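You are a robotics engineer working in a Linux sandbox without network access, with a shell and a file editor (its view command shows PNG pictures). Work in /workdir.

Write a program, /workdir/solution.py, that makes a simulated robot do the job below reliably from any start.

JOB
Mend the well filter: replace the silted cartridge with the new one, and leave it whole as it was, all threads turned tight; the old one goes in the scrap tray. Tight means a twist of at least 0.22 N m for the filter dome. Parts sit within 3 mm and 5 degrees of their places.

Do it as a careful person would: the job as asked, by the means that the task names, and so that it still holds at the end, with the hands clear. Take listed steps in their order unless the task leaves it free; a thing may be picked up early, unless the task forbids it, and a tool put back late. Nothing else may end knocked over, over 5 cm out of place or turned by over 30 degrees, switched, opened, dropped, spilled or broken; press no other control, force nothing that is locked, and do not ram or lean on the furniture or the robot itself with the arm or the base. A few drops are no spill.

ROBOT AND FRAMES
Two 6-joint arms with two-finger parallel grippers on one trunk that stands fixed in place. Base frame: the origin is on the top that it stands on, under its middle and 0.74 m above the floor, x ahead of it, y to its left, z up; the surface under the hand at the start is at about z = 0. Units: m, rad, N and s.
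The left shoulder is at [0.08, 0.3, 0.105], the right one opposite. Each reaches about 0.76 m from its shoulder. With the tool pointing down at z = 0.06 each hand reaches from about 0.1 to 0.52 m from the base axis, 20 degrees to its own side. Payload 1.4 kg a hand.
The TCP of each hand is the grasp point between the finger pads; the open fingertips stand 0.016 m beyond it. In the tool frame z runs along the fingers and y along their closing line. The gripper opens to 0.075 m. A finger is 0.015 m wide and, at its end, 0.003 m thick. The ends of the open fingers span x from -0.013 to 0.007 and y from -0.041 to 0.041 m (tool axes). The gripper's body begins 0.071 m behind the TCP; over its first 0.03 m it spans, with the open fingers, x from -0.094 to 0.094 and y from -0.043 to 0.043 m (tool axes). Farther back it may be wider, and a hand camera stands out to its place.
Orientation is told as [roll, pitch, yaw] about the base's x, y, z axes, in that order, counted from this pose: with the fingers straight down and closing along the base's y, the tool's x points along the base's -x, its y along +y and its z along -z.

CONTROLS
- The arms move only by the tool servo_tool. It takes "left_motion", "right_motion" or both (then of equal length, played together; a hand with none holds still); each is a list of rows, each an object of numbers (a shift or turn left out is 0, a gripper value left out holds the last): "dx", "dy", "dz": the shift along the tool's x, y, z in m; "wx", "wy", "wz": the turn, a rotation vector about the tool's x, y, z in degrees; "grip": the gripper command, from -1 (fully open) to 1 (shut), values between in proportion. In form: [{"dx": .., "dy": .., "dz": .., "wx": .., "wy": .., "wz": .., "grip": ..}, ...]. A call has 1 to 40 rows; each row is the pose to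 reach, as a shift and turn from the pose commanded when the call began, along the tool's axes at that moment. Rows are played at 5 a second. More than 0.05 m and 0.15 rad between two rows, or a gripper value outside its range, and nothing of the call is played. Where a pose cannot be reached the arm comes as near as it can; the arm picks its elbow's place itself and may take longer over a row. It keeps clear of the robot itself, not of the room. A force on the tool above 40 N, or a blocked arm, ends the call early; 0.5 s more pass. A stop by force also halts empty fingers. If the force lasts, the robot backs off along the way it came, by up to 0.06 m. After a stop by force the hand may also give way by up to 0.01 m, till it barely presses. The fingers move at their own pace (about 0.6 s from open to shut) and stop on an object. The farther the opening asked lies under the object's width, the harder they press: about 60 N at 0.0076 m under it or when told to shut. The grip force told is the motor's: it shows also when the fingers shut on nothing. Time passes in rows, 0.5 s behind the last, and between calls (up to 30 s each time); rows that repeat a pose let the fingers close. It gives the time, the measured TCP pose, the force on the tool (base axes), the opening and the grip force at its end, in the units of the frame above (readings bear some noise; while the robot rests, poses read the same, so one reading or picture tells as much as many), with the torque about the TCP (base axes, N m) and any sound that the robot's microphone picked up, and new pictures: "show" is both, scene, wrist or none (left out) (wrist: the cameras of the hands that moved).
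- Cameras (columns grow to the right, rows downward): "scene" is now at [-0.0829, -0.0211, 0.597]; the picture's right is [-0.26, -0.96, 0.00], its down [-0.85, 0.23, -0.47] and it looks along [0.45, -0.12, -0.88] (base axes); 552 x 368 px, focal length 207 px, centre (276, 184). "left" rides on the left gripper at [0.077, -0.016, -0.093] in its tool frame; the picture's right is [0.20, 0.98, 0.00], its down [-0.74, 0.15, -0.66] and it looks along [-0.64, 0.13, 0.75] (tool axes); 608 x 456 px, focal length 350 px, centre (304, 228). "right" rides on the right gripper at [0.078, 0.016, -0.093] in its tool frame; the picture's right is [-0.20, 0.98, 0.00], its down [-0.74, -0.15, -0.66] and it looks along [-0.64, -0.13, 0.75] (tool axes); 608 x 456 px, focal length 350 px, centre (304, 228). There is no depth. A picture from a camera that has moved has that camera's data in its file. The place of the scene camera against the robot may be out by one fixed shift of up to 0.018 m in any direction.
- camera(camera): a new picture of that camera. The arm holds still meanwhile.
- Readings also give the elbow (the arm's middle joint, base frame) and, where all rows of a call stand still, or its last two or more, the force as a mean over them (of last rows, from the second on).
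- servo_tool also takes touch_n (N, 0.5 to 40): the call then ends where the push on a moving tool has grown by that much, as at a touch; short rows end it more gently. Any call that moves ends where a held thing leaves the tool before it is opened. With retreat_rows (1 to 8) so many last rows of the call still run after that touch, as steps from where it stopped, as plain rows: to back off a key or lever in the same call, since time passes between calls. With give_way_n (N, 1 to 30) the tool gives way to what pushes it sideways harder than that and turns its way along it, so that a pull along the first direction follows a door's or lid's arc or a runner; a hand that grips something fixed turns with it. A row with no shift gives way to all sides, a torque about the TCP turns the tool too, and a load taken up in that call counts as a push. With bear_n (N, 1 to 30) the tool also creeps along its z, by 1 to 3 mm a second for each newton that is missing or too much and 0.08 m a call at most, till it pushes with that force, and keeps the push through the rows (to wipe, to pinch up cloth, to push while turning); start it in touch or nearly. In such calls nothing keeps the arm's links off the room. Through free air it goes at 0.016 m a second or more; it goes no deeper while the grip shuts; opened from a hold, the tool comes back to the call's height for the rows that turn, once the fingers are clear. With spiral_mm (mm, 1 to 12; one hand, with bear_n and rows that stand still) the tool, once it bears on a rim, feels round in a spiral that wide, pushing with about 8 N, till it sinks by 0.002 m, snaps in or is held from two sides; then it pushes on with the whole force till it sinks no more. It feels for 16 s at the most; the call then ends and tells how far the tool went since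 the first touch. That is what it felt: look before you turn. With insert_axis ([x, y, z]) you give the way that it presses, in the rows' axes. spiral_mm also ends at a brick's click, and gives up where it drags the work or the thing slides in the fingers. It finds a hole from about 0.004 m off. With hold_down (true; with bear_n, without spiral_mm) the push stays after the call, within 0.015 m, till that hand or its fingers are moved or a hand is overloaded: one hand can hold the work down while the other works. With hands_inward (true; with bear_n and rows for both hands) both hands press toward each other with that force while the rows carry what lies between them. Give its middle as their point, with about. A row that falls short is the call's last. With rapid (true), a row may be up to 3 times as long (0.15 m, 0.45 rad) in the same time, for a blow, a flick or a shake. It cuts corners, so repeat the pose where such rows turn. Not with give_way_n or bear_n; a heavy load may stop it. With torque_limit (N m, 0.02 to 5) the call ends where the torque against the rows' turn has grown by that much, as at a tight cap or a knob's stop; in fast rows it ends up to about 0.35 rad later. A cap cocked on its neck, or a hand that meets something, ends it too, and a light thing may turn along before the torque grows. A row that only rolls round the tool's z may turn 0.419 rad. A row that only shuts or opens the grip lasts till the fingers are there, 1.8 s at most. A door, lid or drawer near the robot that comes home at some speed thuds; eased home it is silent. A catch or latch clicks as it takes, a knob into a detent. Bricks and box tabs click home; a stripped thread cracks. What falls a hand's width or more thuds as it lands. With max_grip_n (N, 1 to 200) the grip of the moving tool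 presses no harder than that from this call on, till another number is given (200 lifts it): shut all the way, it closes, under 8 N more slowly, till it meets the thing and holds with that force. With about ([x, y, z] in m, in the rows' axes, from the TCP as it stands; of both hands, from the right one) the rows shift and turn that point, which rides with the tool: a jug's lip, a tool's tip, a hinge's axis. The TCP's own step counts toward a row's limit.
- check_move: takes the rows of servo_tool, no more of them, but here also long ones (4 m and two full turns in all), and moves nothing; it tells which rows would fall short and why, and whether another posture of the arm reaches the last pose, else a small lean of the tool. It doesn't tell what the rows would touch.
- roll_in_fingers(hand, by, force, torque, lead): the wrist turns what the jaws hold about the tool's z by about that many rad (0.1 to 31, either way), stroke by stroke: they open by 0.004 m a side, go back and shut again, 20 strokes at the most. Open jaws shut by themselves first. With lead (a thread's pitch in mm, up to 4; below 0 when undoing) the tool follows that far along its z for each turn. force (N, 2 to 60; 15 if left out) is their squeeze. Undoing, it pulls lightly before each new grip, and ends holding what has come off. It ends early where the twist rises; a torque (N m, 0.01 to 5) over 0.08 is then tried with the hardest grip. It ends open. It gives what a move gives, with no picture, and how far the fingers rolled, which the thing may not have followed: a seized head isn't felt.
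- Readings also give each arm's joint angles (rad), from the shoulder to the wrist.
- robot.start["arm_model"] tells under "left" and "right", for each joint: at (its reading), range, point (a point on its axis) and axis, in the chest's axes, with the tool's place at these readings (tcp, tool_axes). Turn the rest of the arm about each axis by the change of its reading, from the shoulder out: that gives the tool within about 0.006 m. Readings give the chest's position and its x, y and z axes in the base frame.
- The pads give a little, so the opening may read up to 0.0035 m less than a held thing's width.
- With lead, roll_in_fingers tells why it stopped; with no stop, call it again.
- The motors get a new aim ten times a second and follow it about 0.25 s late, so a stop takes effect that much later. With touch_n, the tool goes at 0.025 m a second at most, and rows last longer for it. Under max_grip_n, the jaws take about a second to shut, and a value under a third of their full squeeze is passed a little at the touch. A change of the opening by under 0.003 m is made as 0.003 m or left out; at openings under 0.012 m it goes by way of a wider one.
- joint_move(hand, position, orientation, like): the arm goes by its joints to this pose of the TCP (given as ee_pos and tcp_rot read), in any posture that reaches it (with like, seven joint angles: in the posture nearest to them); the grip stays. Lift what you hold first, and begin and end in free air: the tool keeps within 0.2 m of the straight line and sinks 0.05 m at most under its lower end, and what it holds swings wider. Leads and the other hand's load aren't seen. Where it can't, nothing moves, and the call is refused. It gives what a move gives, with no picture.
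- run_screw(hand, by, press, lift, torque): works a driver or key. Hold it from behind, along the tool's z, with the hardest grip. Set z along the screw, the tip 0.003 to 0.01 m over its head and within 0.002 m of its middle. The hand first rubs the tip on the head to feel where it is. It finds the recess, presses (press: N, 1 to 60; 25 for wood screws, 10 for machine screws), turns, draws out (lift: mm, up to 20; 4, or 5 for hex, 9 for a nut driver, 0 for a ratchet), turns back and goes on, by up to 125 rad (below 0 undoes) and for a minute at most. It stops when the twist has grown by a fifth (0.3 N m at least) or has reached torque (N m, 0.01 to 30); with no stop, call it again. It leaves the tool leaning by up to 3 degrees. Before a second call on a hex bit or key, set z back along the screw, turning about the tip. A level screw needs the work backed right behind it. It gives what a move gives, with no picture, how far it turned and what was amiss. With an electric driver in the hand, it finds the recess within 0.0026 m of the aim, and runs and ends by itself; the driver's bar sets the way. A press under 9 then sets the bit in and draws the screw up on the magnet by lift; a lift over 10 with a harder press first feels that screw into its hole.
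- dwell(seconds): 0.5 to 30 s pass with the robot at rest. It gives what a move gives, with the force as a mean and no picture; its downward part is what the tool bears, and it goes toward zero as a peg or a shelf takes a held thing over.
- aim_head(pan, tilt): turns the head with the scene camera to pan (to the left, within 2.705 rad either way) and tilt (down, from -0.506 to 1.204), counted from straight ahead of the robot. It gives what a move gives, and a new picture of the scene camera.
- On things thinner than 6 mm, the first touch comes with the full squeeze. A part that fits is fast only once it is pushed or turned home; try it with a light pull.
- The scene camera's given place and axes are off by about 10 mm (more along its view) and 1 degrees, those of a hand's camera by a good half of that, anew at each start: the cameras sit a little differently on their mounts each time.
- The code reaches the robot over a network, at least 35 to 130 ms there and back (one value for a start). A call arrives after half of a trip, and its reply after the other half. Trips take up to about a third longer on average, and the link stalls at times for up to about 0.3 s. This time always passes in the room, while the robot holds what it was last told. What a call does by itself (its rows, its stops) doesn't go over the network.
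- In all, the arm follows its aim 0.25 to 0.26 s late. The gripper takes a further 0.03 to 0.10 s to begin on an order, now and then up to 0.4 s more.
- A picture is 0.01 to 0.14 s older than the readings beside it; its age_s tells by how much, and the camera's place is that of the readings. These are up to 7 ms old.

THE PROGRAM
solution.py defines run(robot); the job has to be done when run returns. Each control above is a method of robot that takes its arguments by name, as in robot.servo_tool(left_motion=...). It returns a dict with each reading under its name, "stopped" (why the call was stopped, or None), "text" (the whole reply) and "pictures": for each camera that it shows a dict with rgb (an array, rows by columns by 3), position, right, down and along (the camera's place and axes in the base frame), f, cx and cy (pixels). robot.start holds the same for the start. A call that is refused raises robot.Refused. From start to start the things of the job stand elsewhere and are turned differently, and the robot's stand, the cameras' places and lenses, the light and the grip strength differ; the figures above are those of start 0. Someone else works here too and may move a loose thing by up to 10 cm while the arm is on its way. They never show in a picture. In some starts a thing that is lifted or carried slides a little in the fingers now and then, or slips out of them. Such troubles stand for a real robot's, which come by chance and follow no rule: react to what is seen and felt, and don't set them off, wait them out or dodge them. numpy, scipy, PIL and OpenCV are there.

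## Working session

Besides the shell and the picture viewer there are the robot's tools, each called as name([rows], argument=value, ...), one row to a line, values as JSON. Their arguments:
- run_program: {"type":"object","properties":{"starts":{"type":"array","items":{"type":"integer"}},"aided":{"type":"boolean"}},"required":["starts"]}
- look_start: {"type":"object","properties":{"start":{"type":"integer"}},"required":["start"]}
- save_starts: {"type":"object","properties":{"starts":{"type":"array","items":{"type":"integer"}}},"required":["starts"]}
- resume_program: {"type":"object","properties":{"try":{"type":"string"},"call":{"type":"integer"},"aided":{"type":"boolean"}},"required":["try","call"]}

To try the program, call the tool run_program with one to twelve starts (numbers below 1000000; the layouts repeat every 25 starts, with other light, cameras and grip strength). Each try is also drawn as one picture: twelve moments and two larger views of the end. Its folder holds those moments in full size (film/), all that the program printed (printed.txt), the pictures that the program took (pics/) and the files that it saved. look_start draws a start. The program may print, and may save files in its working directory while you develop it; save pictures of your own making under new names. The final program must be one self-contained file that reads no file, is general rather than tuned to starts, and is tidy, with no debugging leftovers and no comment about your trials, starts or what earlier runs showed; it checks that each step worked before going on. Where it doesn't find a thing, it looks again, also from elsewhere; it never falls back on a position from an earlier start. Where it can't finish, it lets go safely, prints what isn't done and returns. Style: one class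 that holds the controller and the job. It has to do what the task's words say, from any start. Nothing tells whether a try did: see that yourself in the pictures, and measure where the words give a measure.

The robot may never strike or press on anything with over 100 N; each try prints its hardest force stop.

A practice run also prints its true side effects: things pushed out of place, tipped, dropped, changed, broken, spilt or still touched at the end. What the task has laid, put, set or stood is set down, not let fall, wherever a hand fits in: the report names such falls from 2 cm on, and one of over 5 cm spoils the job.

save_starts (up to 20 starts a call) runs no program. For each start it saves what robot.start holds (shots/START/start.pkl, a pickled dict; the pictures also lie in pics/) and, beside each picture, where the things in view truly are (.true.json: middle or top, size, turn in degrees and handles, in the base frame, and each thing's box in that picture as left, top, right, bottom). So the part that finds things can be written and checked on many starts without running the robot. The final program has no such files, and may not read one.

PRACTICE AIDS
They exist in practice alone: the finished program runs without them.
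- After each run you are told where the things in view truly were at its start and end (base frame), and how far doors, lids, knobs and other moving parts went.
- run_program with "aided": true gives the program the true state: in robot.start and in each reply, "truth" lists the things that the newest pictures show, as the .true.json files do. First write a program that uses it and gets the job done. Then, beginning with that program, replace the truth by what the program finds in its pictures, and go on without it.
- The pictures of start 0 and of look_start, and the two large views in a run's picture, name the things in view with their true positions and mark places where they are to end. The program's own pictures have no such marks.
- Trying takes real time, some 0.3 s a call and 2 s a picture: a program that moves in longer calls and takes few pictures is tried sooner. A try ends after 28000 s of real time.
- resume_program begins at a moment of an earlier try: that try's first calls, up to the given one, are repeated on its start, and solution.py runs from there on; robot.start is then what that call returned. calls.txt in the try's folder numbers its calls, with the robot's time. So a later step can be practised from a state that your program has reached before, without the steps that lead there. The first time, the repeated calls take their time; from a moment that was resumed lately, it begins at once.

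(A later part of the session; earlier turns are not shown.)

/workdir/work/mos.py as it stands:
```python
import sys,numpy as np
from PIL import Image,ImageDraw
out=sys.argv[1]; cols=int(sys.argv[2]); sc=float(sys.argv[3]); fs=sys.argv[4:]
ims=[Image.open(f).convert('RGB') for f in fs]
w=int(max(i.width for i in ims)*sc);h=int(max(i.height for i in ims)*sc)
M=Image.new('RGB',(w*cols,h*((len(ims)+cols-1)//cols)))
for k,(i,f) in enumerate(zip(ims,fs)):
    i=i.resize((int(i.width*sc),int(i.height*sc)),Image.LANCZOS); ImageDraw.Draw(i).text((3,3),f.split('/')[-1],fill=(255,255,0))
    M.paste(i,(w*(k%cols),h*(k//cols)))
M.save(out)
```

View /workdir/work/a.png

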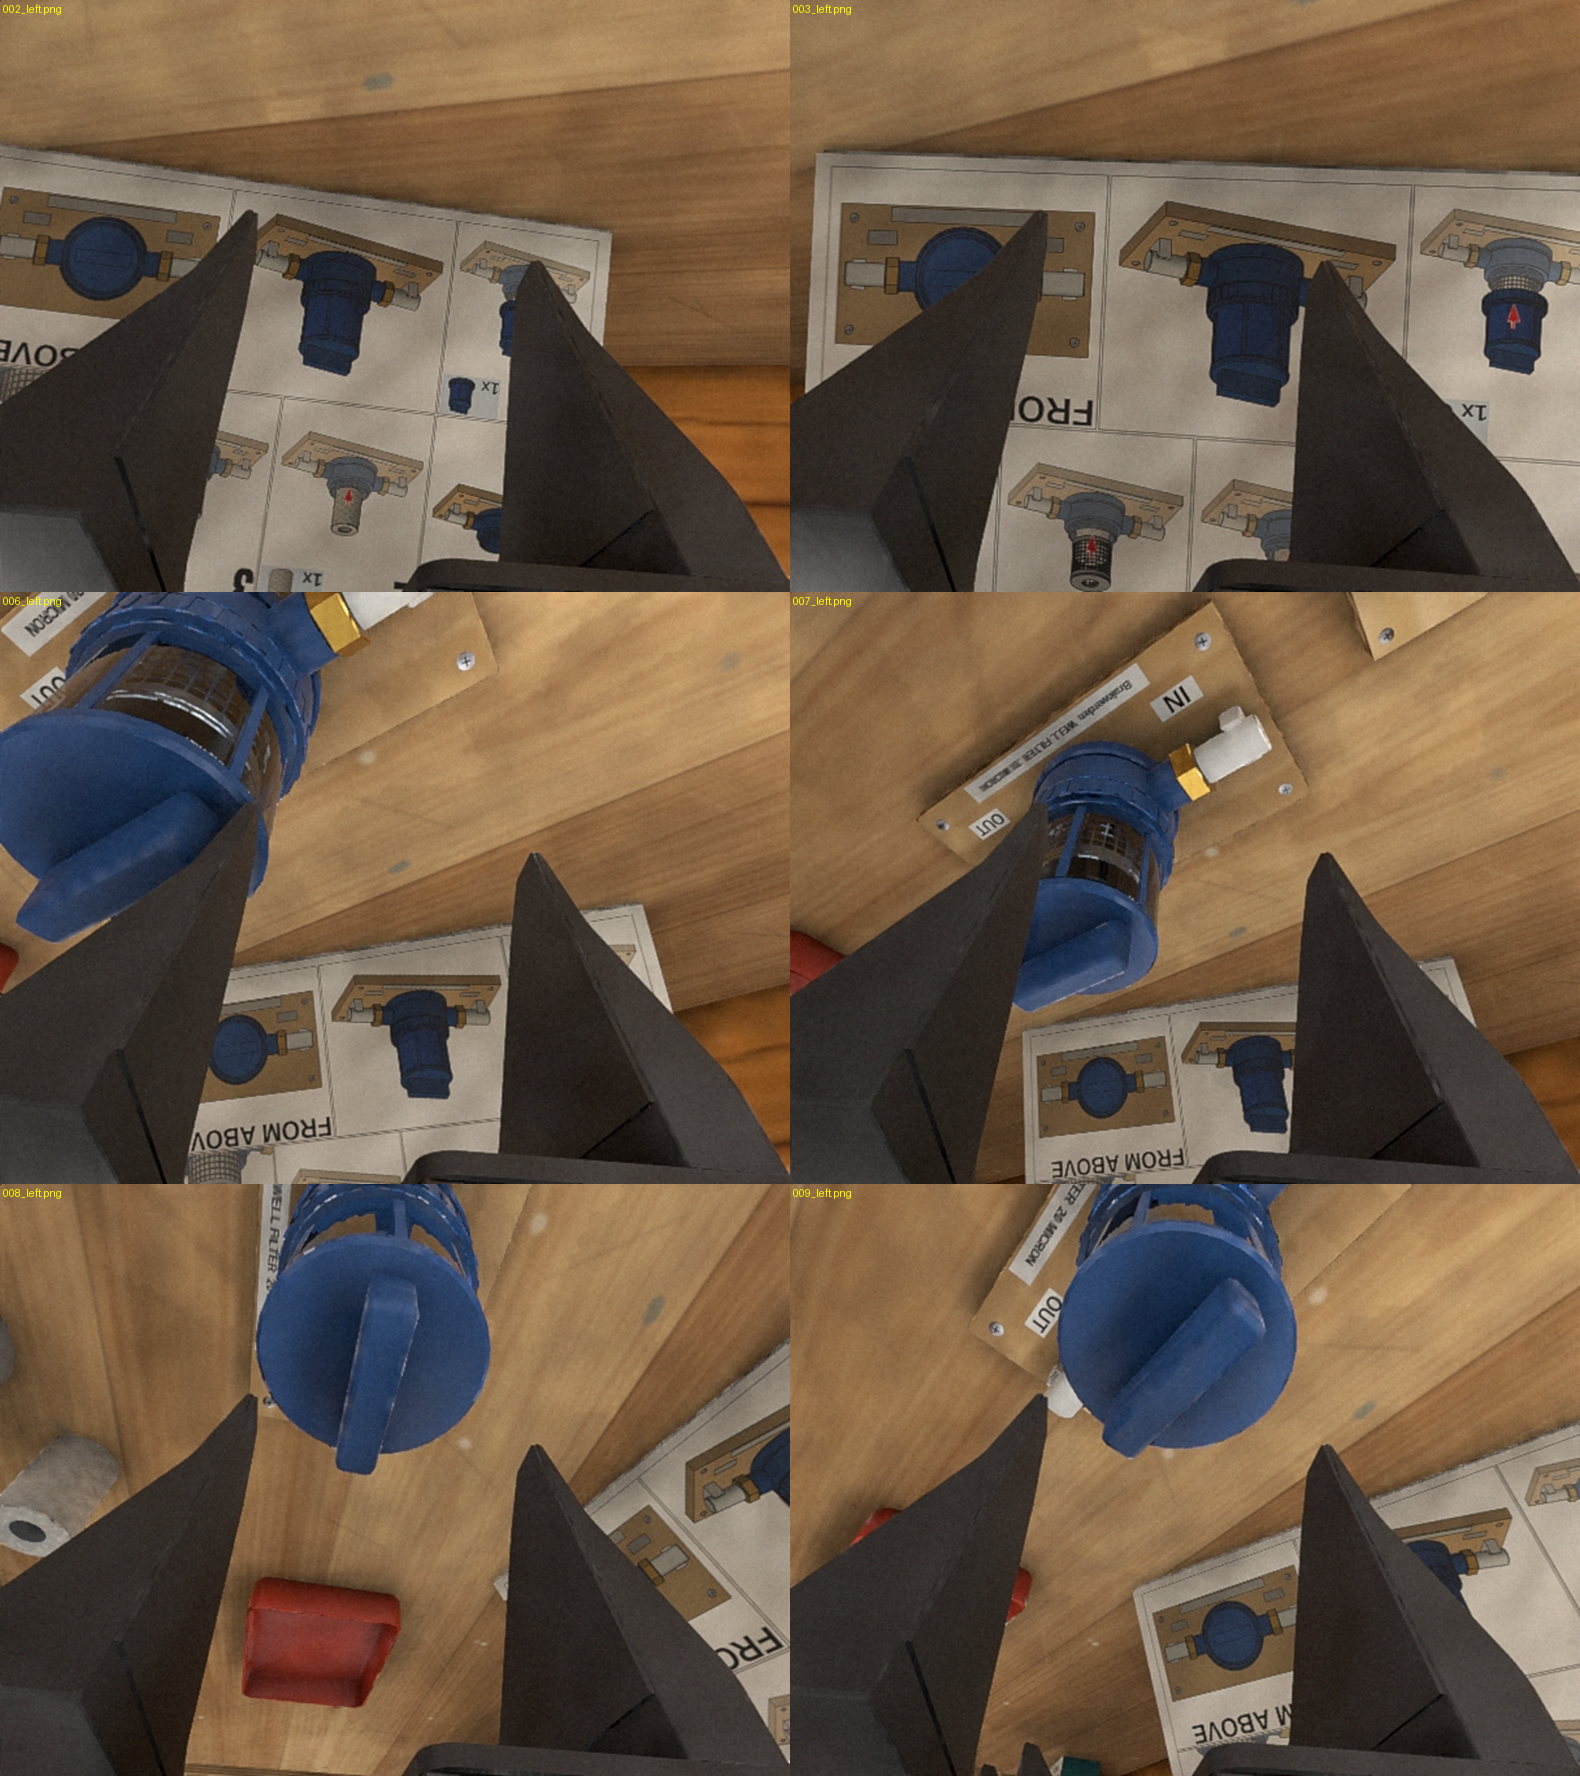

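```bash
cd /workdir; cat > work/kin.py <<'E'
import numpy as np
from scipy.spatial.transform import Rotation as Rot
R0=np.diag([-1.,1,-1])
def Rof(rpy): return Rot.from_euler('xyz',rpy).as_matrix()@R0
def rpyof(R): return Rot.from_matrix(R@R0).as_euler('xyz')
def rv(w):
    w=np.asarray(w,float); t=np.linalg.norm(w)
    if t<1e-12: return np.eye(3)
    k=w/t; K=np.array([[0,-k[2],k[1]],[k[2],0,-k[0]],[-k[1],k[0],0]])
    return np.eye(3)+np.sin(t)*K+(1-np.cos(t))*K@K
def Rz(a): return rv([0,0,a])
def Ry(a): return rv([0,a,0])
def Rx(a): return rv([a,0,0])
J=[0,1,3,4,5,6]
class Kin:
    def __init__(s,start,h):
        m=start['arm_model'][h]; c=np.array([0,0,0.105])
        s.q0=np.array(m['at'])[J]; s.rng=np.array(m['range'])[J]
        s.P=np.array(m['point'])[J]+c; s.A=np.array(m['axis'])[J]; s.A/=np.linalg.norm(s.A,axis=1)[:,None]
        s.p0=np.array(m['tcp'])+c; u,_,v=np.linalg.svd(np.array(m['tool_axes']).T); s.R0=u@v
    def fk(s,q,full=False):
        R=np.eye(3); t=np.zeros(3); P=[];A=[]
        for i in range(6):
            P.append(R@s.P[i]+t); A.append(R@s.A[i])
            Ri=rv(s.A[i]*(q[i]-s.q0[i])); t=t+R@(s.P[i]-Ri@s.P[i]); R=R@Ri
        p=R@s.p0+t; R=R@s.R0
        return (p,R,np.array(P),np.array(A)) if full else (p,R)
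    def jac(s,q):
        p,R,P,A=s.fk(q,True); return np.vstack([np.cross(A,p-P).T,A.T])
    def ik(s,p,R,q=None):
        q=np.array(s.q0 if q is None else q,float)
        for _ in range(60):
            pc,Rc,P,A=s.fk(q,True); e=np.r_[p-pc,0.2*Rot.from_matrix(R@Rc.T).as_rotvec()]
            if np.linalg.norm(e)<1e-5: return q
            Jm=np.vstack([np.cross(A,pc-P).T,0.2*A.T]); d=Jm.T@np.linalg.solve(Jm@Jm.T+1e-5*np.eye(6),e)
            q+=d*min(1,0.4/np.abs(d).max())
        return None
    def margin(s,p,R,q=None):
        q=s.ik(np.array(p,float),R,q)
        if q is None: return -1
        return min((q-s.rng[:,0]).min(),(s.rng[:,1]-q).min())
E
cat > work/t1.py <<'E'
import sys; sys.path.insert(0,'work')
from kin import *; import pickle
st=pickle.load(open('shots/0/start.pkl','rb'))
k=Kin(st,'left')
print(k.fk(np.array([0.819, 0.236, 1.372, 1.529, 1.573, -0.206]))[0])
p,R,P,A=k.fk(k.q0,True)
print('tool-frame pts',np.round((P-p)@R,4)); print(np.round(A@R,4))
for tilt in [0,10,20,30,45,60]:
    o=f'tilt {tilt}: '
    for r in [0.08,0.12,0.16,0.2,0.25,0.3,0.35,0.4,0.45,0.5,0.55,0.6]:
        zs=[z for z in np.arange(0.0,0.45,0.005) if k.margin([0.06+r,0.3,z],Rof([0,-np.radians(tilt),0]))>0.01]
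        o+=f' r{r}:{min(zs):.2f}-{max(zs):.3f}' if zs else f' r{r}:-'
    print(o)
E
python3 work/t1.py
```

```text
[0.26276622 0.09692874 0.1720945 ]
tool-frame pts [[ 0.3405  0.0061  0.0675]
 [ 0.3202  0.0056  0.0268]
 [ 0.2066  0.0025 -0.2116]
 [-0.044  -0.0006 -0.2402]
 [-0.0835 -0.0005 -0.1663]
 [-0.044  -0.     -0.1309]]
[[ 8.400e-03  7.600e-03  9.999e-01]
 [-1.150e-02  9.999e-01 -7.500e-03]
 [-1.150e-02  9.999e-01 -7.500e-03]
 [-1.150e-02  9.999e-01 -7.500e-03]
 [-9.999e-01 -1.150e-02  1.000e-04]
 [-0.000e+00 -0.000e+00 -1.000e+00]]
tilt 0:  r0.08:0.00-0.135 r0.12:0.00-0.155 r0.16:0.00-0.165 r0.2:0.00-0.175 r0.25:0.00-0.175 r0.3:0.00-0.165 r0.35:0.00-0.145 r0.4:0.00-0.110 r0.45:0.00-0.045 r0.5:- r0.55:- r0.6:-
tilt 10:  r0.08:0.00-0.150 r0.12:0.00-0.175 r0.16:0.00-0.195 r0.2:0.00-0.210 r0.25:0.00-0.215 r0.3:0.00-0.210 r0.35:0.00-0.195 r0.4:0.00-0.170 r0.45:0.00-0.125 r0.5:0.00-0.045 r0.55:- r0.6:-
tilt 20:  r0.08:0.00-0.170 r0.12:0.00-0.205 r0.16:0.00-0.230 r0.2:0.00-0.245 r0.25:0.00-0.255 r0.3:0.00-0.255 r0.35:0.00-0.245 r0.4:0.00-0.225 r0.45:0.00-0.190 r0.5:0.00-0.135 r0.55:0.00-0.025 r0.6:-
tilt 30:  r0.08:0.00-0.195 r0.12:0.00-0.240 r0.16:0.00-0.265 r0.2:0.00-0.285 r0.25:0.00-0.300 r0.3:0.00-0.300 r0.35:0.00-0.295 r0.4:0.00-0.280 r0.45:0.00-0.250 r0.5:0.00-0.200 r0.55:0.00-0.130 r0.6:0.00-0.010
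tilt 45:  r0.08:0.09-0.260 r0.12:0.03-0.305 r0.16:0.00-0.335 r0.2:0.00-0.355 r0.25:0.00-0.370 r0.3:0.00-0.375 r0.35:0.00-0.370 r0.4:0.00-0.355 r0.45:0.00-0.330 r0.5:0.00-0.290 r0.55:0.00-0.240 r0.6:0.00-0.170
tilt 60:  r0.08:0.17-0.345 r0.12:0.14-0.385 r0.16:0.09-0.415 r0.2:0.04-0.430 r0.25:0.03-0.445 r0.3:0.00-0.445 r0.35:0.00-0.440 r0.4:0.00-0.425 r0.45:0.00-0.400 r0.5:0.00-0.370 r0.55:0.00-0.330 r0.6:0.00-0.280
```

```bash
cd /workdir; cat > work/lib1.py <<'E'
import pickle, time
d=np.radians
BASE={'left':np.array([0.06,0.3]),'right':np.array([0.06,-0.3])}
def Rh(head,tilt,roll=0): return Rz(head)@Ry(-tilt)@R0@Rz(roll)
def head_of(h,p): v=np.array(p[:2])-BASE[h]; return np.arctan2(v[1],v[0])
class A:
    def __init__(s,robot,st=None):
        s.r=robot; s.o=robot.start; s.log=[]
        s.cmd={h:s.pose(h) for h in('left','right')}
        st=st or robot.start
        s.k={h:Kin(st,h) for h in s.cmd}
    def pose(s,h): return np.array(s.o[h+'_ee_pos']),Rof(s.o[h+'_tcp_rot'])
    def q(s,h): return np.array(s.o[h+'_joint angles'])[J]
    def note(s,h,tag):
        o=s.o
        extra=[l for l in o['text'].split('\n') if not l.startswith(('clock','left_','right_','chest','head pan','left joints','right joints','stops so'))]
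        print(f"{s.r._n} t={o['clock']}",tag,'->',o[h+'_ee_pos'],np.round(np.degrees(o[h+'_tcp_rot']),1).tolist(),'F',o[h+'_ft_force'],'M',o[h+'_moment'],'w',o[h+'_grip_width'],o[h+'_finger_force'],*extra)
        s.log.append({k:v for k,v in o.items()}|{'tag':tag,'cmd':dict(s.cmd),'n':s.r._n})
    def path(s,h,poses,grip=None,**kw):
        p0,Ra=s.cmd[h]; rows=[]
        for p,R in poses:
            r=dict(zip(['dx','dy','dz','wx','wy','wz'],[float(x) for x in np.r_[Ra.T@(np.array(p)-p0),np.degrees(Rot.from_matrix(Ra.T@R).as_rotvec())]]))
            if grip is not None:r['grip']=grip
            rows.append(r)
        s.o=s.r.servo_tool(**{h+'_motion':rows},**kw)
        p,R=poses[-1]
        s.cmd[h]=(np.array(p,float),R)
        if 'now the measured' in s.o['text'] or 'out of reach' in s.o['text']: s.cmd[h]=s.pose(h)
        s.note(h,f"{np.round(p,4).tolist()} {np.round(np.degrees(rpyof(R)),1).tolist()}")
        return s.o
    def move(s,h,p=None,R=None,grip=None,step=0.03,hold=0,astep=0.12,**kw):
        p0,Ra=s.cmd[h]
        if R is None:R=Ra
        if p is None:p=p0
        dd=np.array(p)-p0; w=Rot.from_matrix(Ra.T@R).as_rotvec()
        n=int(max(1,np.ceil(np.linalg.norm(dd)/step),np.ceil(np.linalg.norm(w)/astep)))
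        return s.path(h,[(p0+dd*i/n,Ra@rv(w*i/n)) for i in list(range(1,n+1))+[n]*hold],grip,**kw)
    def jmove(s,h,p,R,grip=None,**kw):
        k=s.k[h]; qa=k.ik(*s.cmd[h],s.q(h)); qb=k.ik(np.array(p,float),R,qa)
        assert qb is not None and min((qb-k.rng[:,0]).min(),(k.rng[:,1]-qb).min())>0,('unreach',p,qb)
        for n in range(2,41):
            ps=[k.fk(qa+(qb-qa)*i/n) for i in range(n+1)]
            if all(np.linalg.norm(a[0]-b[0])<0.035 and Rot.from_matrix(a[1].T@b[1]).magnitude()<0.13 for a,b in zip(ps,ps[1:])): break
        return s.path(h,ps[1:]+ps[-1:],grip,**kw)
    def settle(s,h,p,R,n=3,tol=0.001,gain=0.8,**kw):
        for i in range(n):
            pm,Rm=s.pose(h); e=np.array(p)-pm; w=Rot.from_matrix(R@Rm.T).as_rotvec()
            if np.linalg.norm(e)<tol and np.linalg.norm(w)<0.01: break
            s.move(h,s.cmd[h][0]+gain*e,rv(gain*w)@s.cmd[h][1],hold=1,**kw)
    def dump(s): pickle.dump(s.log,open('log.pkl','wb'))
E
cat work/kin.py work/lib1.py > solution.py; cat >> solution.py <<'E'
def run(robot):
    a=A(robot); h='left'; c=np.array([0.25,0.1,0])
    try:
        a.jmove(h,[0.3,0.3,0.22],Rh(0,d(20)))
        for az,dist,z,tilt in [(-46,0.09,0.20,15),(-46,0.06,0.22,15),(-46,0.12,0.15,10),(-80,0.1,0.19,15),(-110,0.1,0.19,10),(-130,0.09,0.18,5),(-90,0.06,0.19,10),(-46,0.10,0.19,15),(-20,0.1,0.19,15),(10,0.1,0.19,10),(30,0.09,0.18,8),(0,0.07,0.19,10),(-46,0.09,0.20,15)]:
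            p=c-dist*np.array([np.cos(d(az)),np.sin(d(az)),0]); p[2]=z
            hd=head_of(h,p)
            R=Rh(hd,d(tilt),hd-d(az))
            while a.k[h].margin(p,R)<0.04: tilt+=2; R=Rh(hd,d(tilt),hd-d(az))
            a.jmove(h,p,R,show='wrist')
        for g in [-0.5,0,0.5,1,-1]:
            a.move(h,grip=g,hold=2,show='wrist')
    finally: a.dump()
E
```

```text
(no output)
```

run_program(starts=[0], aided=true)

```text
start 0: the program ran to its end; ended at 32 s after 19 calls; force stops 0; side effects: none; picture: runs/005_start0/film.png
truly, at the start (base frame, m): new cartridge middle [0.073, -0.091, 0.035], turned -170.0 degrees; wire screen middle [0.25, 0.1, 0.071], turned -90.0 degrees; filter dome middle [0.25, 0.1, 0.102], turned -90.0 degrees; scrap top [0.27, -0.29, 0.004], turned -90.0 degrees; scrap tray middle [0.27, -0.29, 0.018], turned -90.0 degrees; leaflet middle [0.568, 0.021, 0.133], turned -106.0 degrees; seal grease box middle [0.665, -0.64, 0.028], turned -75.0 degrees
truly, at the end (base frame, m): new cartridge middle [0.073, -0.091, 0.035], turned -170.0 degrees; wire screen middle [0.25, 0.1, 0.071], turned -90.0 degrees; sealing bung middle [0.25, 0.1, 0.106], turned -90.0 degrees; filter dome middle [0.25, 0.1, 0.102], turned -90.0 degrees; silted cartridge middle [0.25, 0.1, 0.063], turned -90.0 degrees; scrap top [0.27, -0.29, 0.004], turned -90.0 degrees; scrap tray middle [0.27, -0.29, 0.018], turned -90.0 degrees; leaflet middle [0.568, 0.021, 0.133], turned -106.0 degrees; seal grease box middle [0.665, -0.64, 0.028], turned -75.0 degrees
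0.1, -0.04, -0.02] w 0.0751 0.0
5 t=6.6 [0.1666, 0.1863, 0.15] [-0.1, -10.0, -46.0] -> [0.1669, 0.1895, 0.1527] [-0.4, -9.5, -45.7] F [0.2, -2.7, 4.0] M [0.11, 0.03, 0.02] w 0.0751 0.1
6 t=8.4 [0.2326, 0.1985, 0.19] [11.5, -9.7, -81.0] -> [0.2347, 0.1964, 0.1898] [11.5, -10.4, -80.3] F [-3.2, 1.2, -4.6] M [-0.07, -0.02, 0.01] w 0.0751 0.0
7 t=10.2 [0.2842, 0.194, 0.19] [10.0, -0.9, -110.1] -> [0.2846, 0.1936, 0.1902] [10.4, -1.1, -109.4] F [-3.3, 1.8, -4.0] M [-0.01, -0.1, 0.09] w 0.0751 0.0
8 t=11.6 [0.3079, 0.1689, 0.18] [4.9, 1.0, -130.0] -> [0.3089, 0.1689, 0.1798] [5.5, 1.2, -129.3] F [-3.8, 3.1, -4.0] M [-0.03, -0.06, 0.04] w 0.0751 0.1
9 t=13.6 [0.25, 0.16, 0.19] [8.1, -5.9, -90.4] -> [0.25, 0.1602, 0.1888] [7.4, -5.5, -91.2] F [2.2, -0.1, -0.4] M [0.02, 0.06, -0.09] w 0.0751 0.0
10 t=15.6 [0.1805, 0.1719, 0.19] [-0.2, -15.0, -46.0] -> [0.1801, 0.1746, 0.19] [0.3, -14.5, -46.6] F [-0.7, 1.1, -1.6] M [0.11, -0.01, -0.04] w 0.0751 0.1
11 t=17.2 [0.156, 0.1342, 0.19] [-9.8, -11.4, -19.0] -> [0.1562, 0.1371, 0.1893] [-9.1, -11.2, -19.8] F [-1.6, 2.3, -3.8] M [0.1, -0.03, -0.03] w 0.0751 0.2
12 t=19.0 [0.1515, 0.0826, 0.19] [-9.8, -2.2, 10.2] -> [0.154, 0.0819, 0.1893] [-10.0, -2.5, 9.5] F [-1.0, 3.7, -4.5] M [-0.03, -0.04, -0.04] w 0.0751 0.0
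13 t=20.4 [0.1721, 0.055, 0.18] [-8.0, 0.8, 29.9] -> [0.1699, 0.0576, 0.1796] [-7.7, 1.0, 29.0] F [-3.1, 3.2, -2.6] M [0.07, 0.07, -0.06] w 0.0751 0.1
14 t=22.2 [0.18, 0.1, 0.19] [-8.6, -5.1, 0.4] -> [0.1802, 0.0986, 0.1904] [-8.9, -5.0, 1.1] F [-2.3, 2.5, -4.2] M [-0.03, -0.06, 0.02] w 0.0751 0.1
15 t=24.4 [0.1875, 0.1647, 0.2] [-0.2, -15.0, -46.0] -> [0.1875, 0.1613, 0.2009] [-0.9, -15.6, -45.2] F [0.8, -1.7, 3.6] M [-0.1, -0.02, 0.02] w 0.0751 0.1
16 t=25.8 [0.1875, 0.1647, 0.2] [-0.2, -15.0, -46.0] -> [0.1879, 0.1622, 0.2007] [-0.4, -15.5, -45.6] F [0.7, 0.2, -1.8] M [-0.11, -0.04, 0.04] w 0.056 0.0
17 t=27.4 [0.1875, 0.1647, 0.2] [-0.2, -15.0, -46.0] -> [0.1883, 0.1627, 0.2006] [-0.4, -15.3, -45.7] F [-2.9, 1.9, -4.6] M [-0.09, -0.03, 0.03] w 0.0371 0.0
18 t=28.8 [0.1875, 0.1647, 0.2] [-0.2, -15.0, -46.0] -> [0.1879, 0.1625, 0.2007] [-0.3, -15.3, -45.9] F [1.1, -1.2, 0.0] M [-0.05, 0.01, -0.01] w 0.0191 0.1
19 t=30.2 [0.1875, 0.1647, 0.2] [-0.2, -15.0, -46.0] -> [0.1881, 0.1637, 0.201] [-0.4, -15.5, -45.6] F [1.0, -2.9, 3.9] M [0.04, -0.01, 0.05] w 0.0 46.0
20 t=32.2 [0.1875, 0.1647, 0.2] [-0.2, -15.0, -46.0] -> [0.188, 0.1635, 0.201] [-0.4, -15.5, -45.6] F [0.1, -0.1, -0.1] M [0.01, -0.02, 0.01] w 0.0751 0.1
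```

```bash
cd /workdir; P=runs/005_start0/pics; ls runs/005_start0 $P | head -60 | tr '\n' ' '; python3 work/mos.py work/a.png 4 0.7 $(ls $P/0*_left.png | sed -n '2,13p;15,18p')
```

```text
runs/005_start0: calls.txt film film.png log.pkl pics printed.txt solution.py  runs/005_start0/pics: 000_left.json 000_left.png 000_right.json 000_right.png 000_scene.json 000_scene.png 002_left.json 002_left.png 003_left.json 003_left.png 005_left.json 005_left.png 006_left.json 006_left.png 007_left.json 007_left.png 009_left.json 009_left.png 010_left.json 010_left.png 011_left.json 011_left.png 013_left.json 013_left.png 014_left.json 014_left.png 015_left.json 015_left.png 016_left.json 016_left.png 018_left.json 018_left.png 019_left.json 019_left.png 020_left.json 020_left.png 022_left.json 022_left.png 023_left.json 023_left.png 024_left.json 024_left.png 
```

View /workdir/work/a.png

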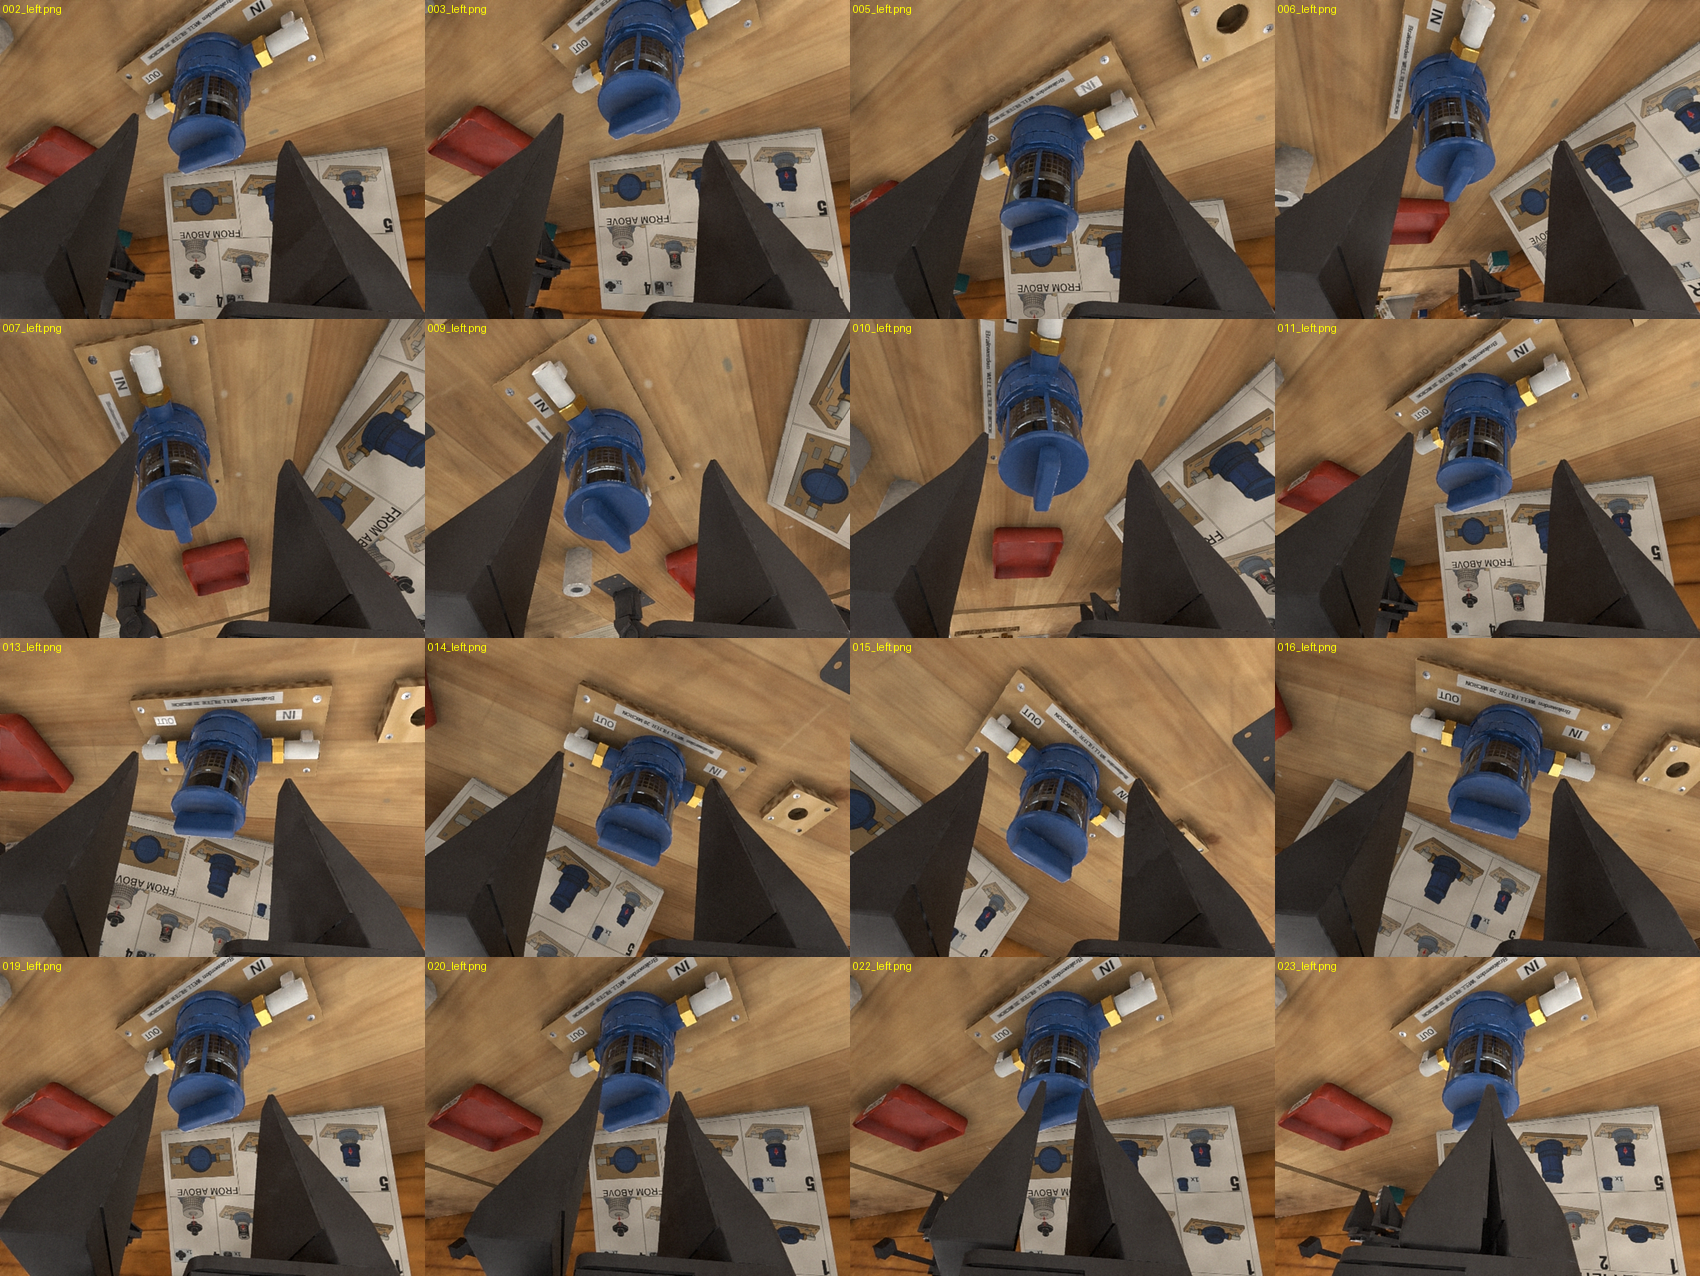

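```bash
cd /workdir; cat > work/sfm.py <<'E'
import sys; sys.path.insert(0,'work')
from kin import *; import pickle, cv2
from scipy.optimize import least_squares
from scipy.sparse import lil_matrix
def cam(p): 
    R=np.array([p['right'],p['down'],p['along']]).T; u,_,v=np.linalg.svd(R); return np.array(p['position']),u@v
def proj(X,c,R,f=349.8,cx=304,cy=228):
    Y=(X-c)@R; return Y[...,:2]/Y[...,2:]*f+[cx-.5,cy-.5]
def ray(uv,c,R,f=349.8,cx=304,cy=228):
    uv=np.atleast_2d(uv); return np.c_[(uv-[cx-.5,cy-.5])/f,np.ones(len(uv))]@R.T
def onz(uv,c,R,z=0):
    r=ray(uv,c,R); return c+r*((z-c[2])/r[:,2])[:,None]
def ortho(img,c,R,x0,y0,n,res,z=0,f=349.8,cx=304,cy=228):
    g=np.stack(np.meshgrid(x0+np.arange(n)*res,y0+np.arange(n)*res),-1); X=np.dstack([g,np.full((n,n),z)])
    uv=proj(X,c,R,f,cx,cy).astype(np.float32); ok=((X-c)@R[:,2]>0.02)
    uv[~ok]=-10
    return cv2.remap(img,uv[...,0],uv[...,1],cv2.INTER_CUBIC)
E
cat > work/t2.py <<'E'
from sfm import *
L=pickle.load(open('runs/005_start0/log.pkl','rb'))
P=[l['pictures']['left'] for l in L if l['pictures']]
ims=[ortho(p['rgb'],*cam(p),0.05,-0.1,400,0.001,0.008) for p in P[:12]]
for im in ims: cv2.drawMarker(im,(200,200),(0,255,0))
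M=np.vstack([np.hstack(ims[i:i+4]) for i in (0,4,8)])
cv2.imwrite('work/a.png',M[...,::-1])
E
python3 work/t2.py
```

```text
(no output)
```

View /workdir/work/a.png

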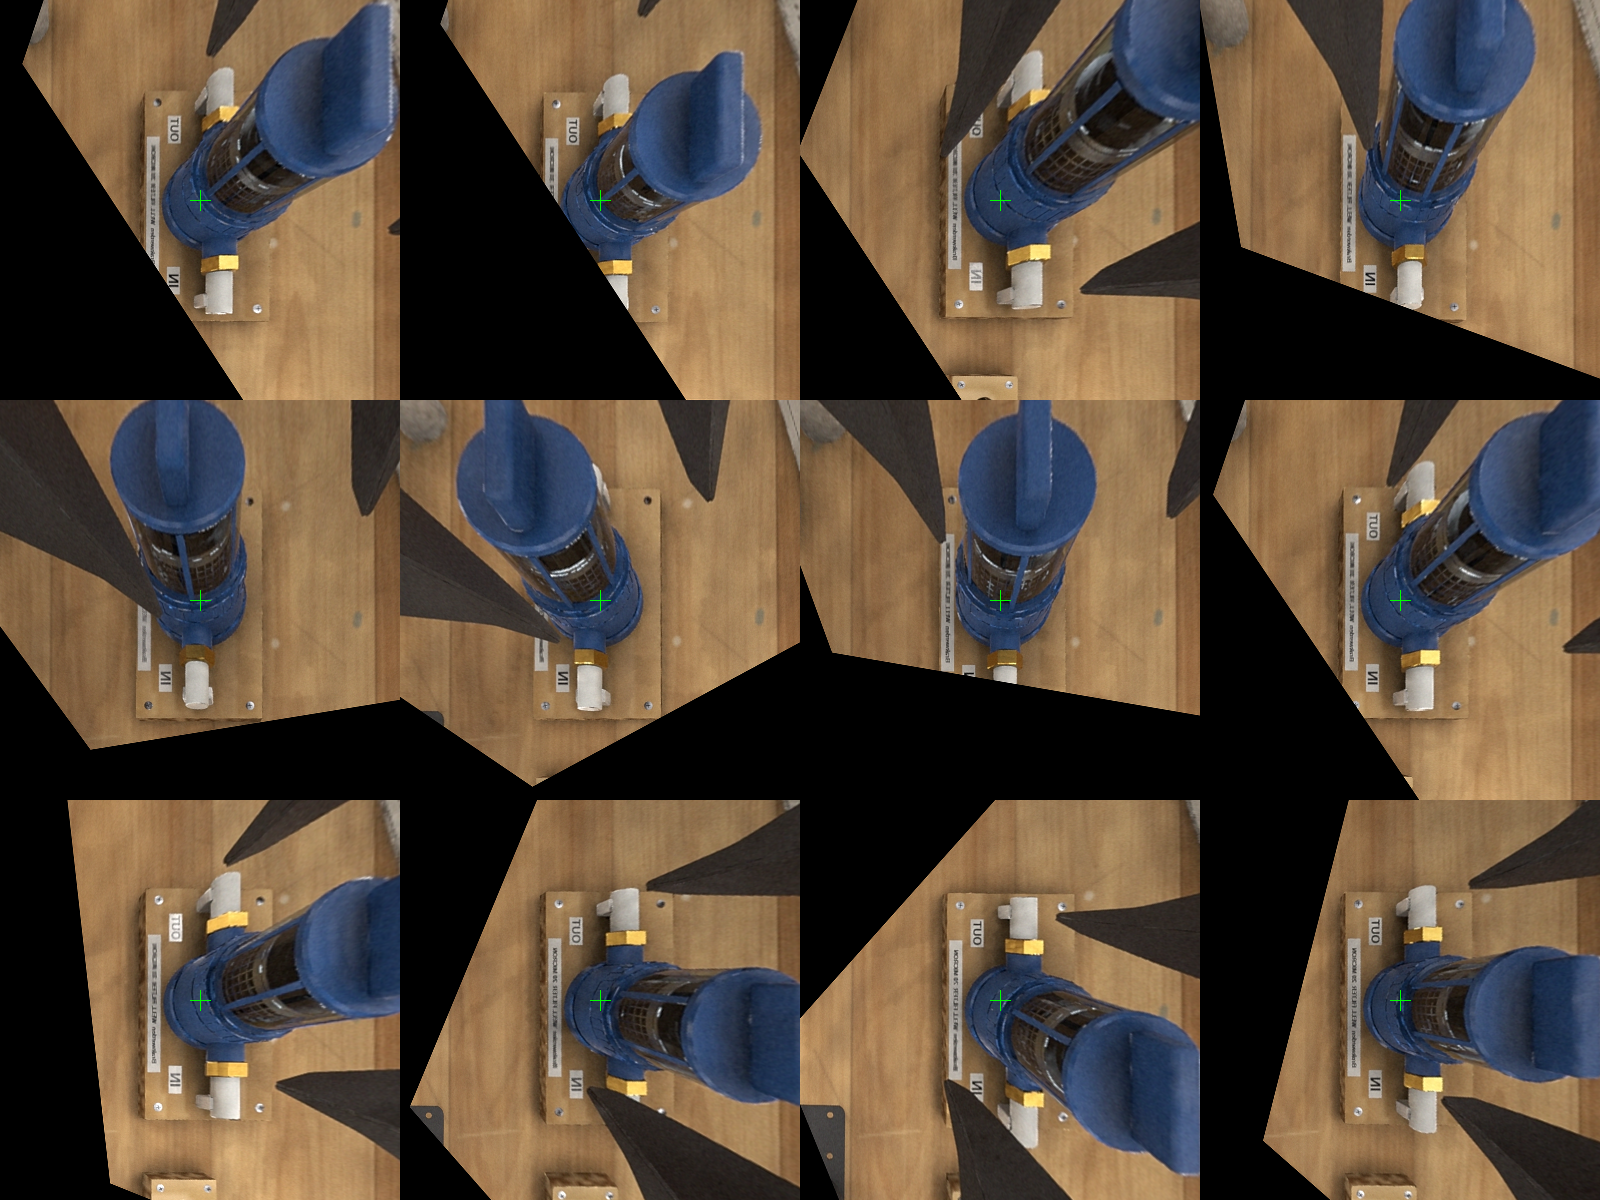

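```bash
cd /workdir; cat >> work/sfm.py <<'E'
def prep(img):
    g=cv2.cvtColor(img,cv2.COLOR_RGB2GRAY).astype(np.float32)
    i=img.astype(int); bad=((cv2.GaussianBlur(g,(0,0),1.5)<62)|(i[...,2]>i[...,0]+15))
    bad=cv2.morphologyEx(bad.astype(np.uint8),cv2.MORPH_OPEN,np.ones((7,7)))
    return np.log(g+10),1-bad.astype(np.float32)
def tracks(P,poses,ctr,z=0.005,n=600,res=0.001,search=22,half=12,minncc=0.75):
    O=[];V=[];x0,y0=ctr[0]-n*res/2,ctr[1]-n*res/2
    for p,(c,R) in zip(P,poses):
        g,ok=prep(p['rgb']); kw=dict(f=p['f'],cx=p['cx'],cy=p['cy'])
        o=ortho(g,c,R,x0,y0,n,res,z,**kw); v=ortho(ok,c,R,x0,y0,n,res,z,**kw)>0.99
        vf=v.astype(np.float32)
        o=cv2.GaussianBlur(o,(0,0),0.9)-cv2.GaussianBlur(o*vf,(0,0),6)/(cv2.GaussianBlur(vf,(0,0),6)+1e-6)
        v=cv2.erode(v.astype(np.uint8),np.ones((5,5)))
        O.append(o*v);V.append(cv2.erode(v,np.ones((2*half+1,)*2)))
    T=[]; used=[np.zeros((n,n),np.uint8) for _ in P]
    for i in range(len(P)):
        m=V[i]*(1-used[i]); m[:search+half+1]=0;m[-search-half-1:]=0;m[:,:search+half+1]=0;m[:,-search-half-1:]=0
        pts=cv2.goodFeaturesToTrack(O[i],120,0.002,12,mask=m,blockSize=11)
        if pts is None: continue
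        for x,y in pts[:,0].astype(int):
            t=O[i][y-half:y+half+1,x-half:x+half+1]; tr={i:(x,y)}
            for j in range(len(P)):
                if j==i: continue
                w=O[j][y-half-search:y+half+search+1,x-half-search:x+half+search+1]
                r=cv2.matchTemplate(w,t,cv2.TM_CCOEFF_NORMED); r=np.nan_to_num(r)
                _,mx,_,(u,v)=cv2.minMaxLoc(r)
                if mx<minncc or min(u,v)==0 or max(u,v)==2*search or not V[j][y+v-search,x+u-search]: continue
                r2=r.copy(); r2[max(0,v-4):v+5,max(0,u-4):u+5]=-1
                if r2.max()>mx-0.1: continue
                du=0.5*(r[v,u-1]-r[v,u+1])/(r[v,u-1]-2*mx+r[v,u+1]); dv=0.5*(r[v-1,u]-r[v+1,u])/(r[v-1,u]-2*mx+r[v+1,u])
                tr[j]=(x+u-search+du,y+v-search+dv)
            if len(tr)>=3:
                for j,(u,v) in tr.items(): cv2.circle(used[j],(int(u),int(v)),7,1,-1)
                T.append({j:proj(np.array([x0+u*res,y0+v*res,z]),*poses[j],P[j]['f'],P[j]['cx'],P[j]['cy']) for j,(u,v) in tr.items()})
    return T
def ba(P,poses,T,z=0.005,sp=0.01,sr=0.1,k1free=False):
    n=len(P); X0=np.array([np.mean([onz(uv,*poses[j],z)[0] for j,uv in t.items()],0) for t in T])
    ci=np.array([j for t in T for j in t]); pi=np.array([k for k,t in enumerate(T) for j in t]); UV=np.array([uv for t in T for uv in t.values()])
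    C0=np.array([c for c,R in poses]); Rr=np.array([R for c,R in poses])
    def un(x):
        dp=x[3:3+6*n].reshape(n,6); return C0+dp[:,:3],Rot.from_rotvec(dp[:,3:]).as_matrix()@Rr,x[3+6*n:].reshape(-1,3),dp
    def res(x):
        C,R,X,dp=un(x); Y=np.einsum('ni,nij->nj',X[pi]-C[ci],R[ci]); u=Y[:,:2]/Y[:,2:]
        u=u*(1+x[0]*(u**2).sum(1)[:,None]*k1free)*(1+x[1]*k1free)
        return np.r_[(u*349.8+[303.5,227.5]-UV).ravel(),(dp/([sp]*3+[sr]*3)).ravel()*0.3,x[:3]*0.1]
    S=lil_matrix((2*len(ci)+6*n+3,3+6*n+3*len(T)),dtype=int)
    for k in range(len(ci)):
        S[2*k:2*k+2,:3]=1;S[2*k:2*k+2,3+6*ci[k]:9+6*ci[k]]=1; S[2*k:2*k+2,3+6*n+3*pi[k]:6+6*n+3*pi[k]]=1
    for k in range(6*n): S[2*len(ci)+k,3+k]=1
    for k in range(3): S[2*len(ci)+6*n+k,k]=1
    from scipy.optimize._numdiff import approx_derivative,group_columns
    import scipy.sparse as sps, scipy.sparse.linalg as spl
    G=group_columns(S.tocsc()); x=np.r_[np.zeros(3+6*n),X0.ravel()]; m=len(ci)
    for it,sc in enumerate([8,8,4,4,2,2,1,1,1,.6,.6,.6,.6,.6,.6]):
        r=res(x); Jm=approx_derivative(res,x,method='2-point',abs_step=1e-6,sparsity=(S,G)).tocsr()
        e=np.linalg.norm(r[:2*m].reshape(-1,2),axis=1); w=np.r_[np.repeat(1/(1+(e/sc)**2),2),np.ones(len(r)-2*m)]
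        H=Jm.T@sps.diags(w)@Jm; x=x-spl.spsolve((H+sps.eye(len(x))*10).tocsc(),Jm.T@(w*r))
    r=res(x); e=np.linalg.norm(r[:2*m].reshape(-1,2),axis=1)
    C,R,X,dp=un(x); print('obs',m,'med err',np.median(e).round(3),'inl',(e<1).mean().round(2),'k1,f',x[:2].round(4),'per cam',np.bincount(ci[e<1],minlength=n))
    good=np.bincount(pi[e<1],minlength=len(T))
    return list(zip(C,R)),X,good
E
cat > work/t2.py <<'E'
from sfm import *
L=pickle.load(open('runs/005_start0/log.pkl','rb'))
L=[l for l in L if l['pictures']]
P=[l['pictures']['left'] for l in L]; poses=[cam(p) for p in P]
T=tracks(P,poses,(0.27,0.1)); print(len(T))
ps,X,good=ba(P,poses,T)
T=tracks(P,ps,(0.27,0.1),search=8,minncc=0.7); print(len(T))
ba(P,ps,T,k1free=True)
ps,X,good=ba(P,ps,T)
pickle.dump((ps,X,good),open('work/ba0.pkl','wb'))
import matplotlib; matplotlib.use('Agg'); import matplotlib.pyplot as plt
f,a=plt.subplots(1,3,figsize=(16,5)); X=X[good>=4]
a[0].scatter(X[:,0],X[:,1],c=X[:,2],vmin=-.02,vmax=.03,cmap='jet'); a[1].plot(X[:,0],X[:,2],'.');a[2].plot(X[:,1],X[:,2],'.');a[1].set_ylim(-.03,.04);a[2].set_ylim(-.03,.04); f.savefig('work/a.png')
for (c,R),(c0,Rr) in zip(ps,poses): print(np.round((c-c0)*1e3,1),np.round(np.degrees(Rot.from_matrix(R@Rr.T).as_rotvec()),2))
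E
time python3 work/t2.py
```

```text
371
obs 2010 med err 0.243 inl 0.9 k1,f [0. 0.] per cam [126  95  62  35  45  41  36 104  97  85  45 102 121 171 139 146 173 186]
590
obs 3060 med err 0.246 inl 0.86 k1,f [-0.0081 -0.0049] per cam [172 145  85  67  46  37  49 164 114 125  73 115 197 266 218 220 248 281]
obs 3060 med err 0.248 inl 0.86 k1,f [0. 0.] per cam [172 147  86  66  45  37  49 165 114 125  73 115 197 266 219 219 249 280]Traceback (most recent call last):
  File "/workdir/work/t2.py", line 11, in <module>
    import matplotlib; matplotlib.use('Agg'); import matplotlib.pyplot as plt
    ^^^^^^^^^^^^^^^^^
ModuleNotFoundError: No module named 'matplotlib'

real	0m17.453s
user	0m17.070s
sys	0m0.399s
```

```bash
cd /workdir; cat > work/t3.py <<'E'
from sfm import *
L=pickle.load(open('runs/005_start0/log.pkl','rb'))
L=[l for l in L if l['pictures']]
P=[l['pictures']['left'] for l in L]; poses=[cam(p) for p in P]
ps,X,good=pickle.load(open('work/ba0.pkl','rb'))
X=X[good>=5]
onb=(abs(X[:,0]-0.25)<0.06)&(abs(X[:,1]-0.1)<0.11)
Y=X[~onb&(abs(X[:,2])<0.03)]
f=least_squares(lambda a:Y[:,2]-a[0]-a[1]*(Y[:,0]-.25)-a[2]*(Y[:,1]-.1),[0,0,0],loss='cauchy',f_scale=0.0005)
print(f.x,np.degrees(f.x[1:]),len(Y),np.median(abs(f.fun)))
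a=f.x; hz=X[:,2]-a[0]-a[1]*(X[:,0]-.25)-a[2]*(X[:,1]-.1)
print('board heights',np.sort(hz[onb]*1e3).round(1))
Rg=Rot.align_vectors([[0,0,1]],[[-a[1],-a[2],1]])[0].as_matrix(); o=np.array([.25,.1,a[0]])
ps=[(Rg@(c-o)+[.25,.1,0],Rg@R) for c,R in ps]
pickle.dump(ps,open('work/ba1.pkl','wb'))
for (c,R),(c0,Rr),l in zip(ps,poses,L): print(np.round((c-c0)*1e3,1),np.round(np.degrees(Rot.from_matrix(R@Rr.T).as_rotvec()),2),l['left_joint angles'])
ims=np.array([ortho(p['rgb'],*q,0.17,-0.03,1040,0.00025,0.010) for p,q in zip(P,ps)]).astype(float)
ims[(ims.max(-1)<70)|(ims[...,2]>ims[...,0]+10)]=np.nan
M=np.nan_to_num(np.nanmedian(ims[:13],0)).astype(np.uint8)[:,:680]
cv2.imwrite('work/a.png',cv2.flip(M[...,::-1],0))
E
python3 work/t3.py 2>&1 | grep -v Warn
```

```text
  M=np.nan_to_num(np.nanmedian(ims[:13],0)).astype(np.uint8)[:,:680]
[ 0.01696382 -0.01445579 -0.00196254] [-0.82825551 -0.11244526] 121 0.009385020749328428
board heights [-1.1 -0.9 -0.4 -0.1 -0.1 -0.  -0.  -0.   0.2  0.3  0.3  0.4  0.4  0.5
  0.6  0.7  0.7  0.7  0.7  0.8  0.8  0.8  0.9  0.9  1.   1.2  1.2  1.5
  2.6  3.3  4.4  4.4  7.5  8.3 11.9 13.9 14.4 15.  15.7 19.2 19.3 21.4
 21.4 21.8 22.6 26.4 27.1 27.6 28.  28.4 28.9 29.  29.9 30.5 31.  31.
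 33.3 38.6 41.6 56.2 57.5 63.8]
[ -4.   -1.5 -18.9] [-0.05 -1.05 -0.35] [0.806, -0.34, 0.0, 1.784, 1.428, 1.562, 0.002]
[ -3.7  -2.8 -17.1] [ 0.1  -0.87 -0.26] [0.805, -0.211, 0.0, 1.613, 1.47, 1.562, 0.003]
[ -3.4  -0.2 -19.3] [ 0.11 -0.95 -0.13] [0.794, -0.428, 0.0, 2.032, 1.372, 1.564, -0.003]
[ -3.9  -2.3 -16.8] [-0.06 -1.18 -0.22] [0.705, -0.351, 0.0, 1.854, 1.37, 1.611, -0.682]
[ -5.3  -0.  -17.1] [-0.48 -1.49  0.  ] [0.635, -0.192, 0.0, 1.749, 1.405, 1.606, -1.274]
[ -7.1   1.3 -17.2] [-0.58 -1.67  0.24] [0.651, -0.056, 0.0, 1.669, 1.431, 1.588, -1.607]
[ -4.   -1.8 -17.4] [-0.   -1.04 -0.02] [0.784, -0.147, 0.0, 1.7, 1.428, 1.59, -0.805]
[ -2.9  -0.3 -18.6] [ 0.1  -1.14 -0.2 ] [0.812, -0.394, 0.0, 1.862, 1.421, 1.576, -0.002]
[ -2.4   1.2 -19.7] [ 0.01 -0.82 -0.24] [0.887, -0.367, 0.0, 1.859, 1.4, 1.536, 0.531]
[ -2.4   2.3 -21.3] [-0.25 -0.68 -0.06] [0.972, -0.208, 0.0, 1.761, 1.412, 1.536, 1.136]
[ -4.2   4.3 -21.2] [-0.48 -0.59 -0.35] [0.962, -0.124, 0.0, 1.737, 1.398, 1.539, 1.471]
[ -2.6   1.6 -20. ] [-0.31 -0.59 -0.16] [0.866, -0.176, 0.0, 1.724, 1.419, 1.539, 0.881]
[ -3.8  -2.1 -17.4] [-0.   -0.84 -0.21] [0.813, -0.346, 0.0, 1.789, 1.426, 1.562, 0.024]
[ -3.3  -1.2 -17.3] [-0.02 -0.83 -0.08] [0.817, -0.346, 0.0, 1.789, 1.428, 1.569, 0.021]
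[ -3.7  -1.1 -17.9] [-0.01 -0.96 -0.26] [0.813, -0.342, 0.0, 1.787, 1.429, 1.567, 0.016]
[ -3.7  -1.5 -17.8] [ 0.05 -0.9  -0.01] [0.817, -0.344, 0.0, 1.787, 1.429, 1.569, 0.016]
[ -3.6  -1.6 -17.5] [ 0.04 -0.9  -0.25] [0.812, -0.347, 0.0, 1.789, 1.429, 1.567, 0.016]
[ -3.5  -1.4 -17.6] [ 0.05 -0.91 -0.24] [0.812, -0.347, 0.0, 1.789, 1.429, 1.567, 0.016]
```

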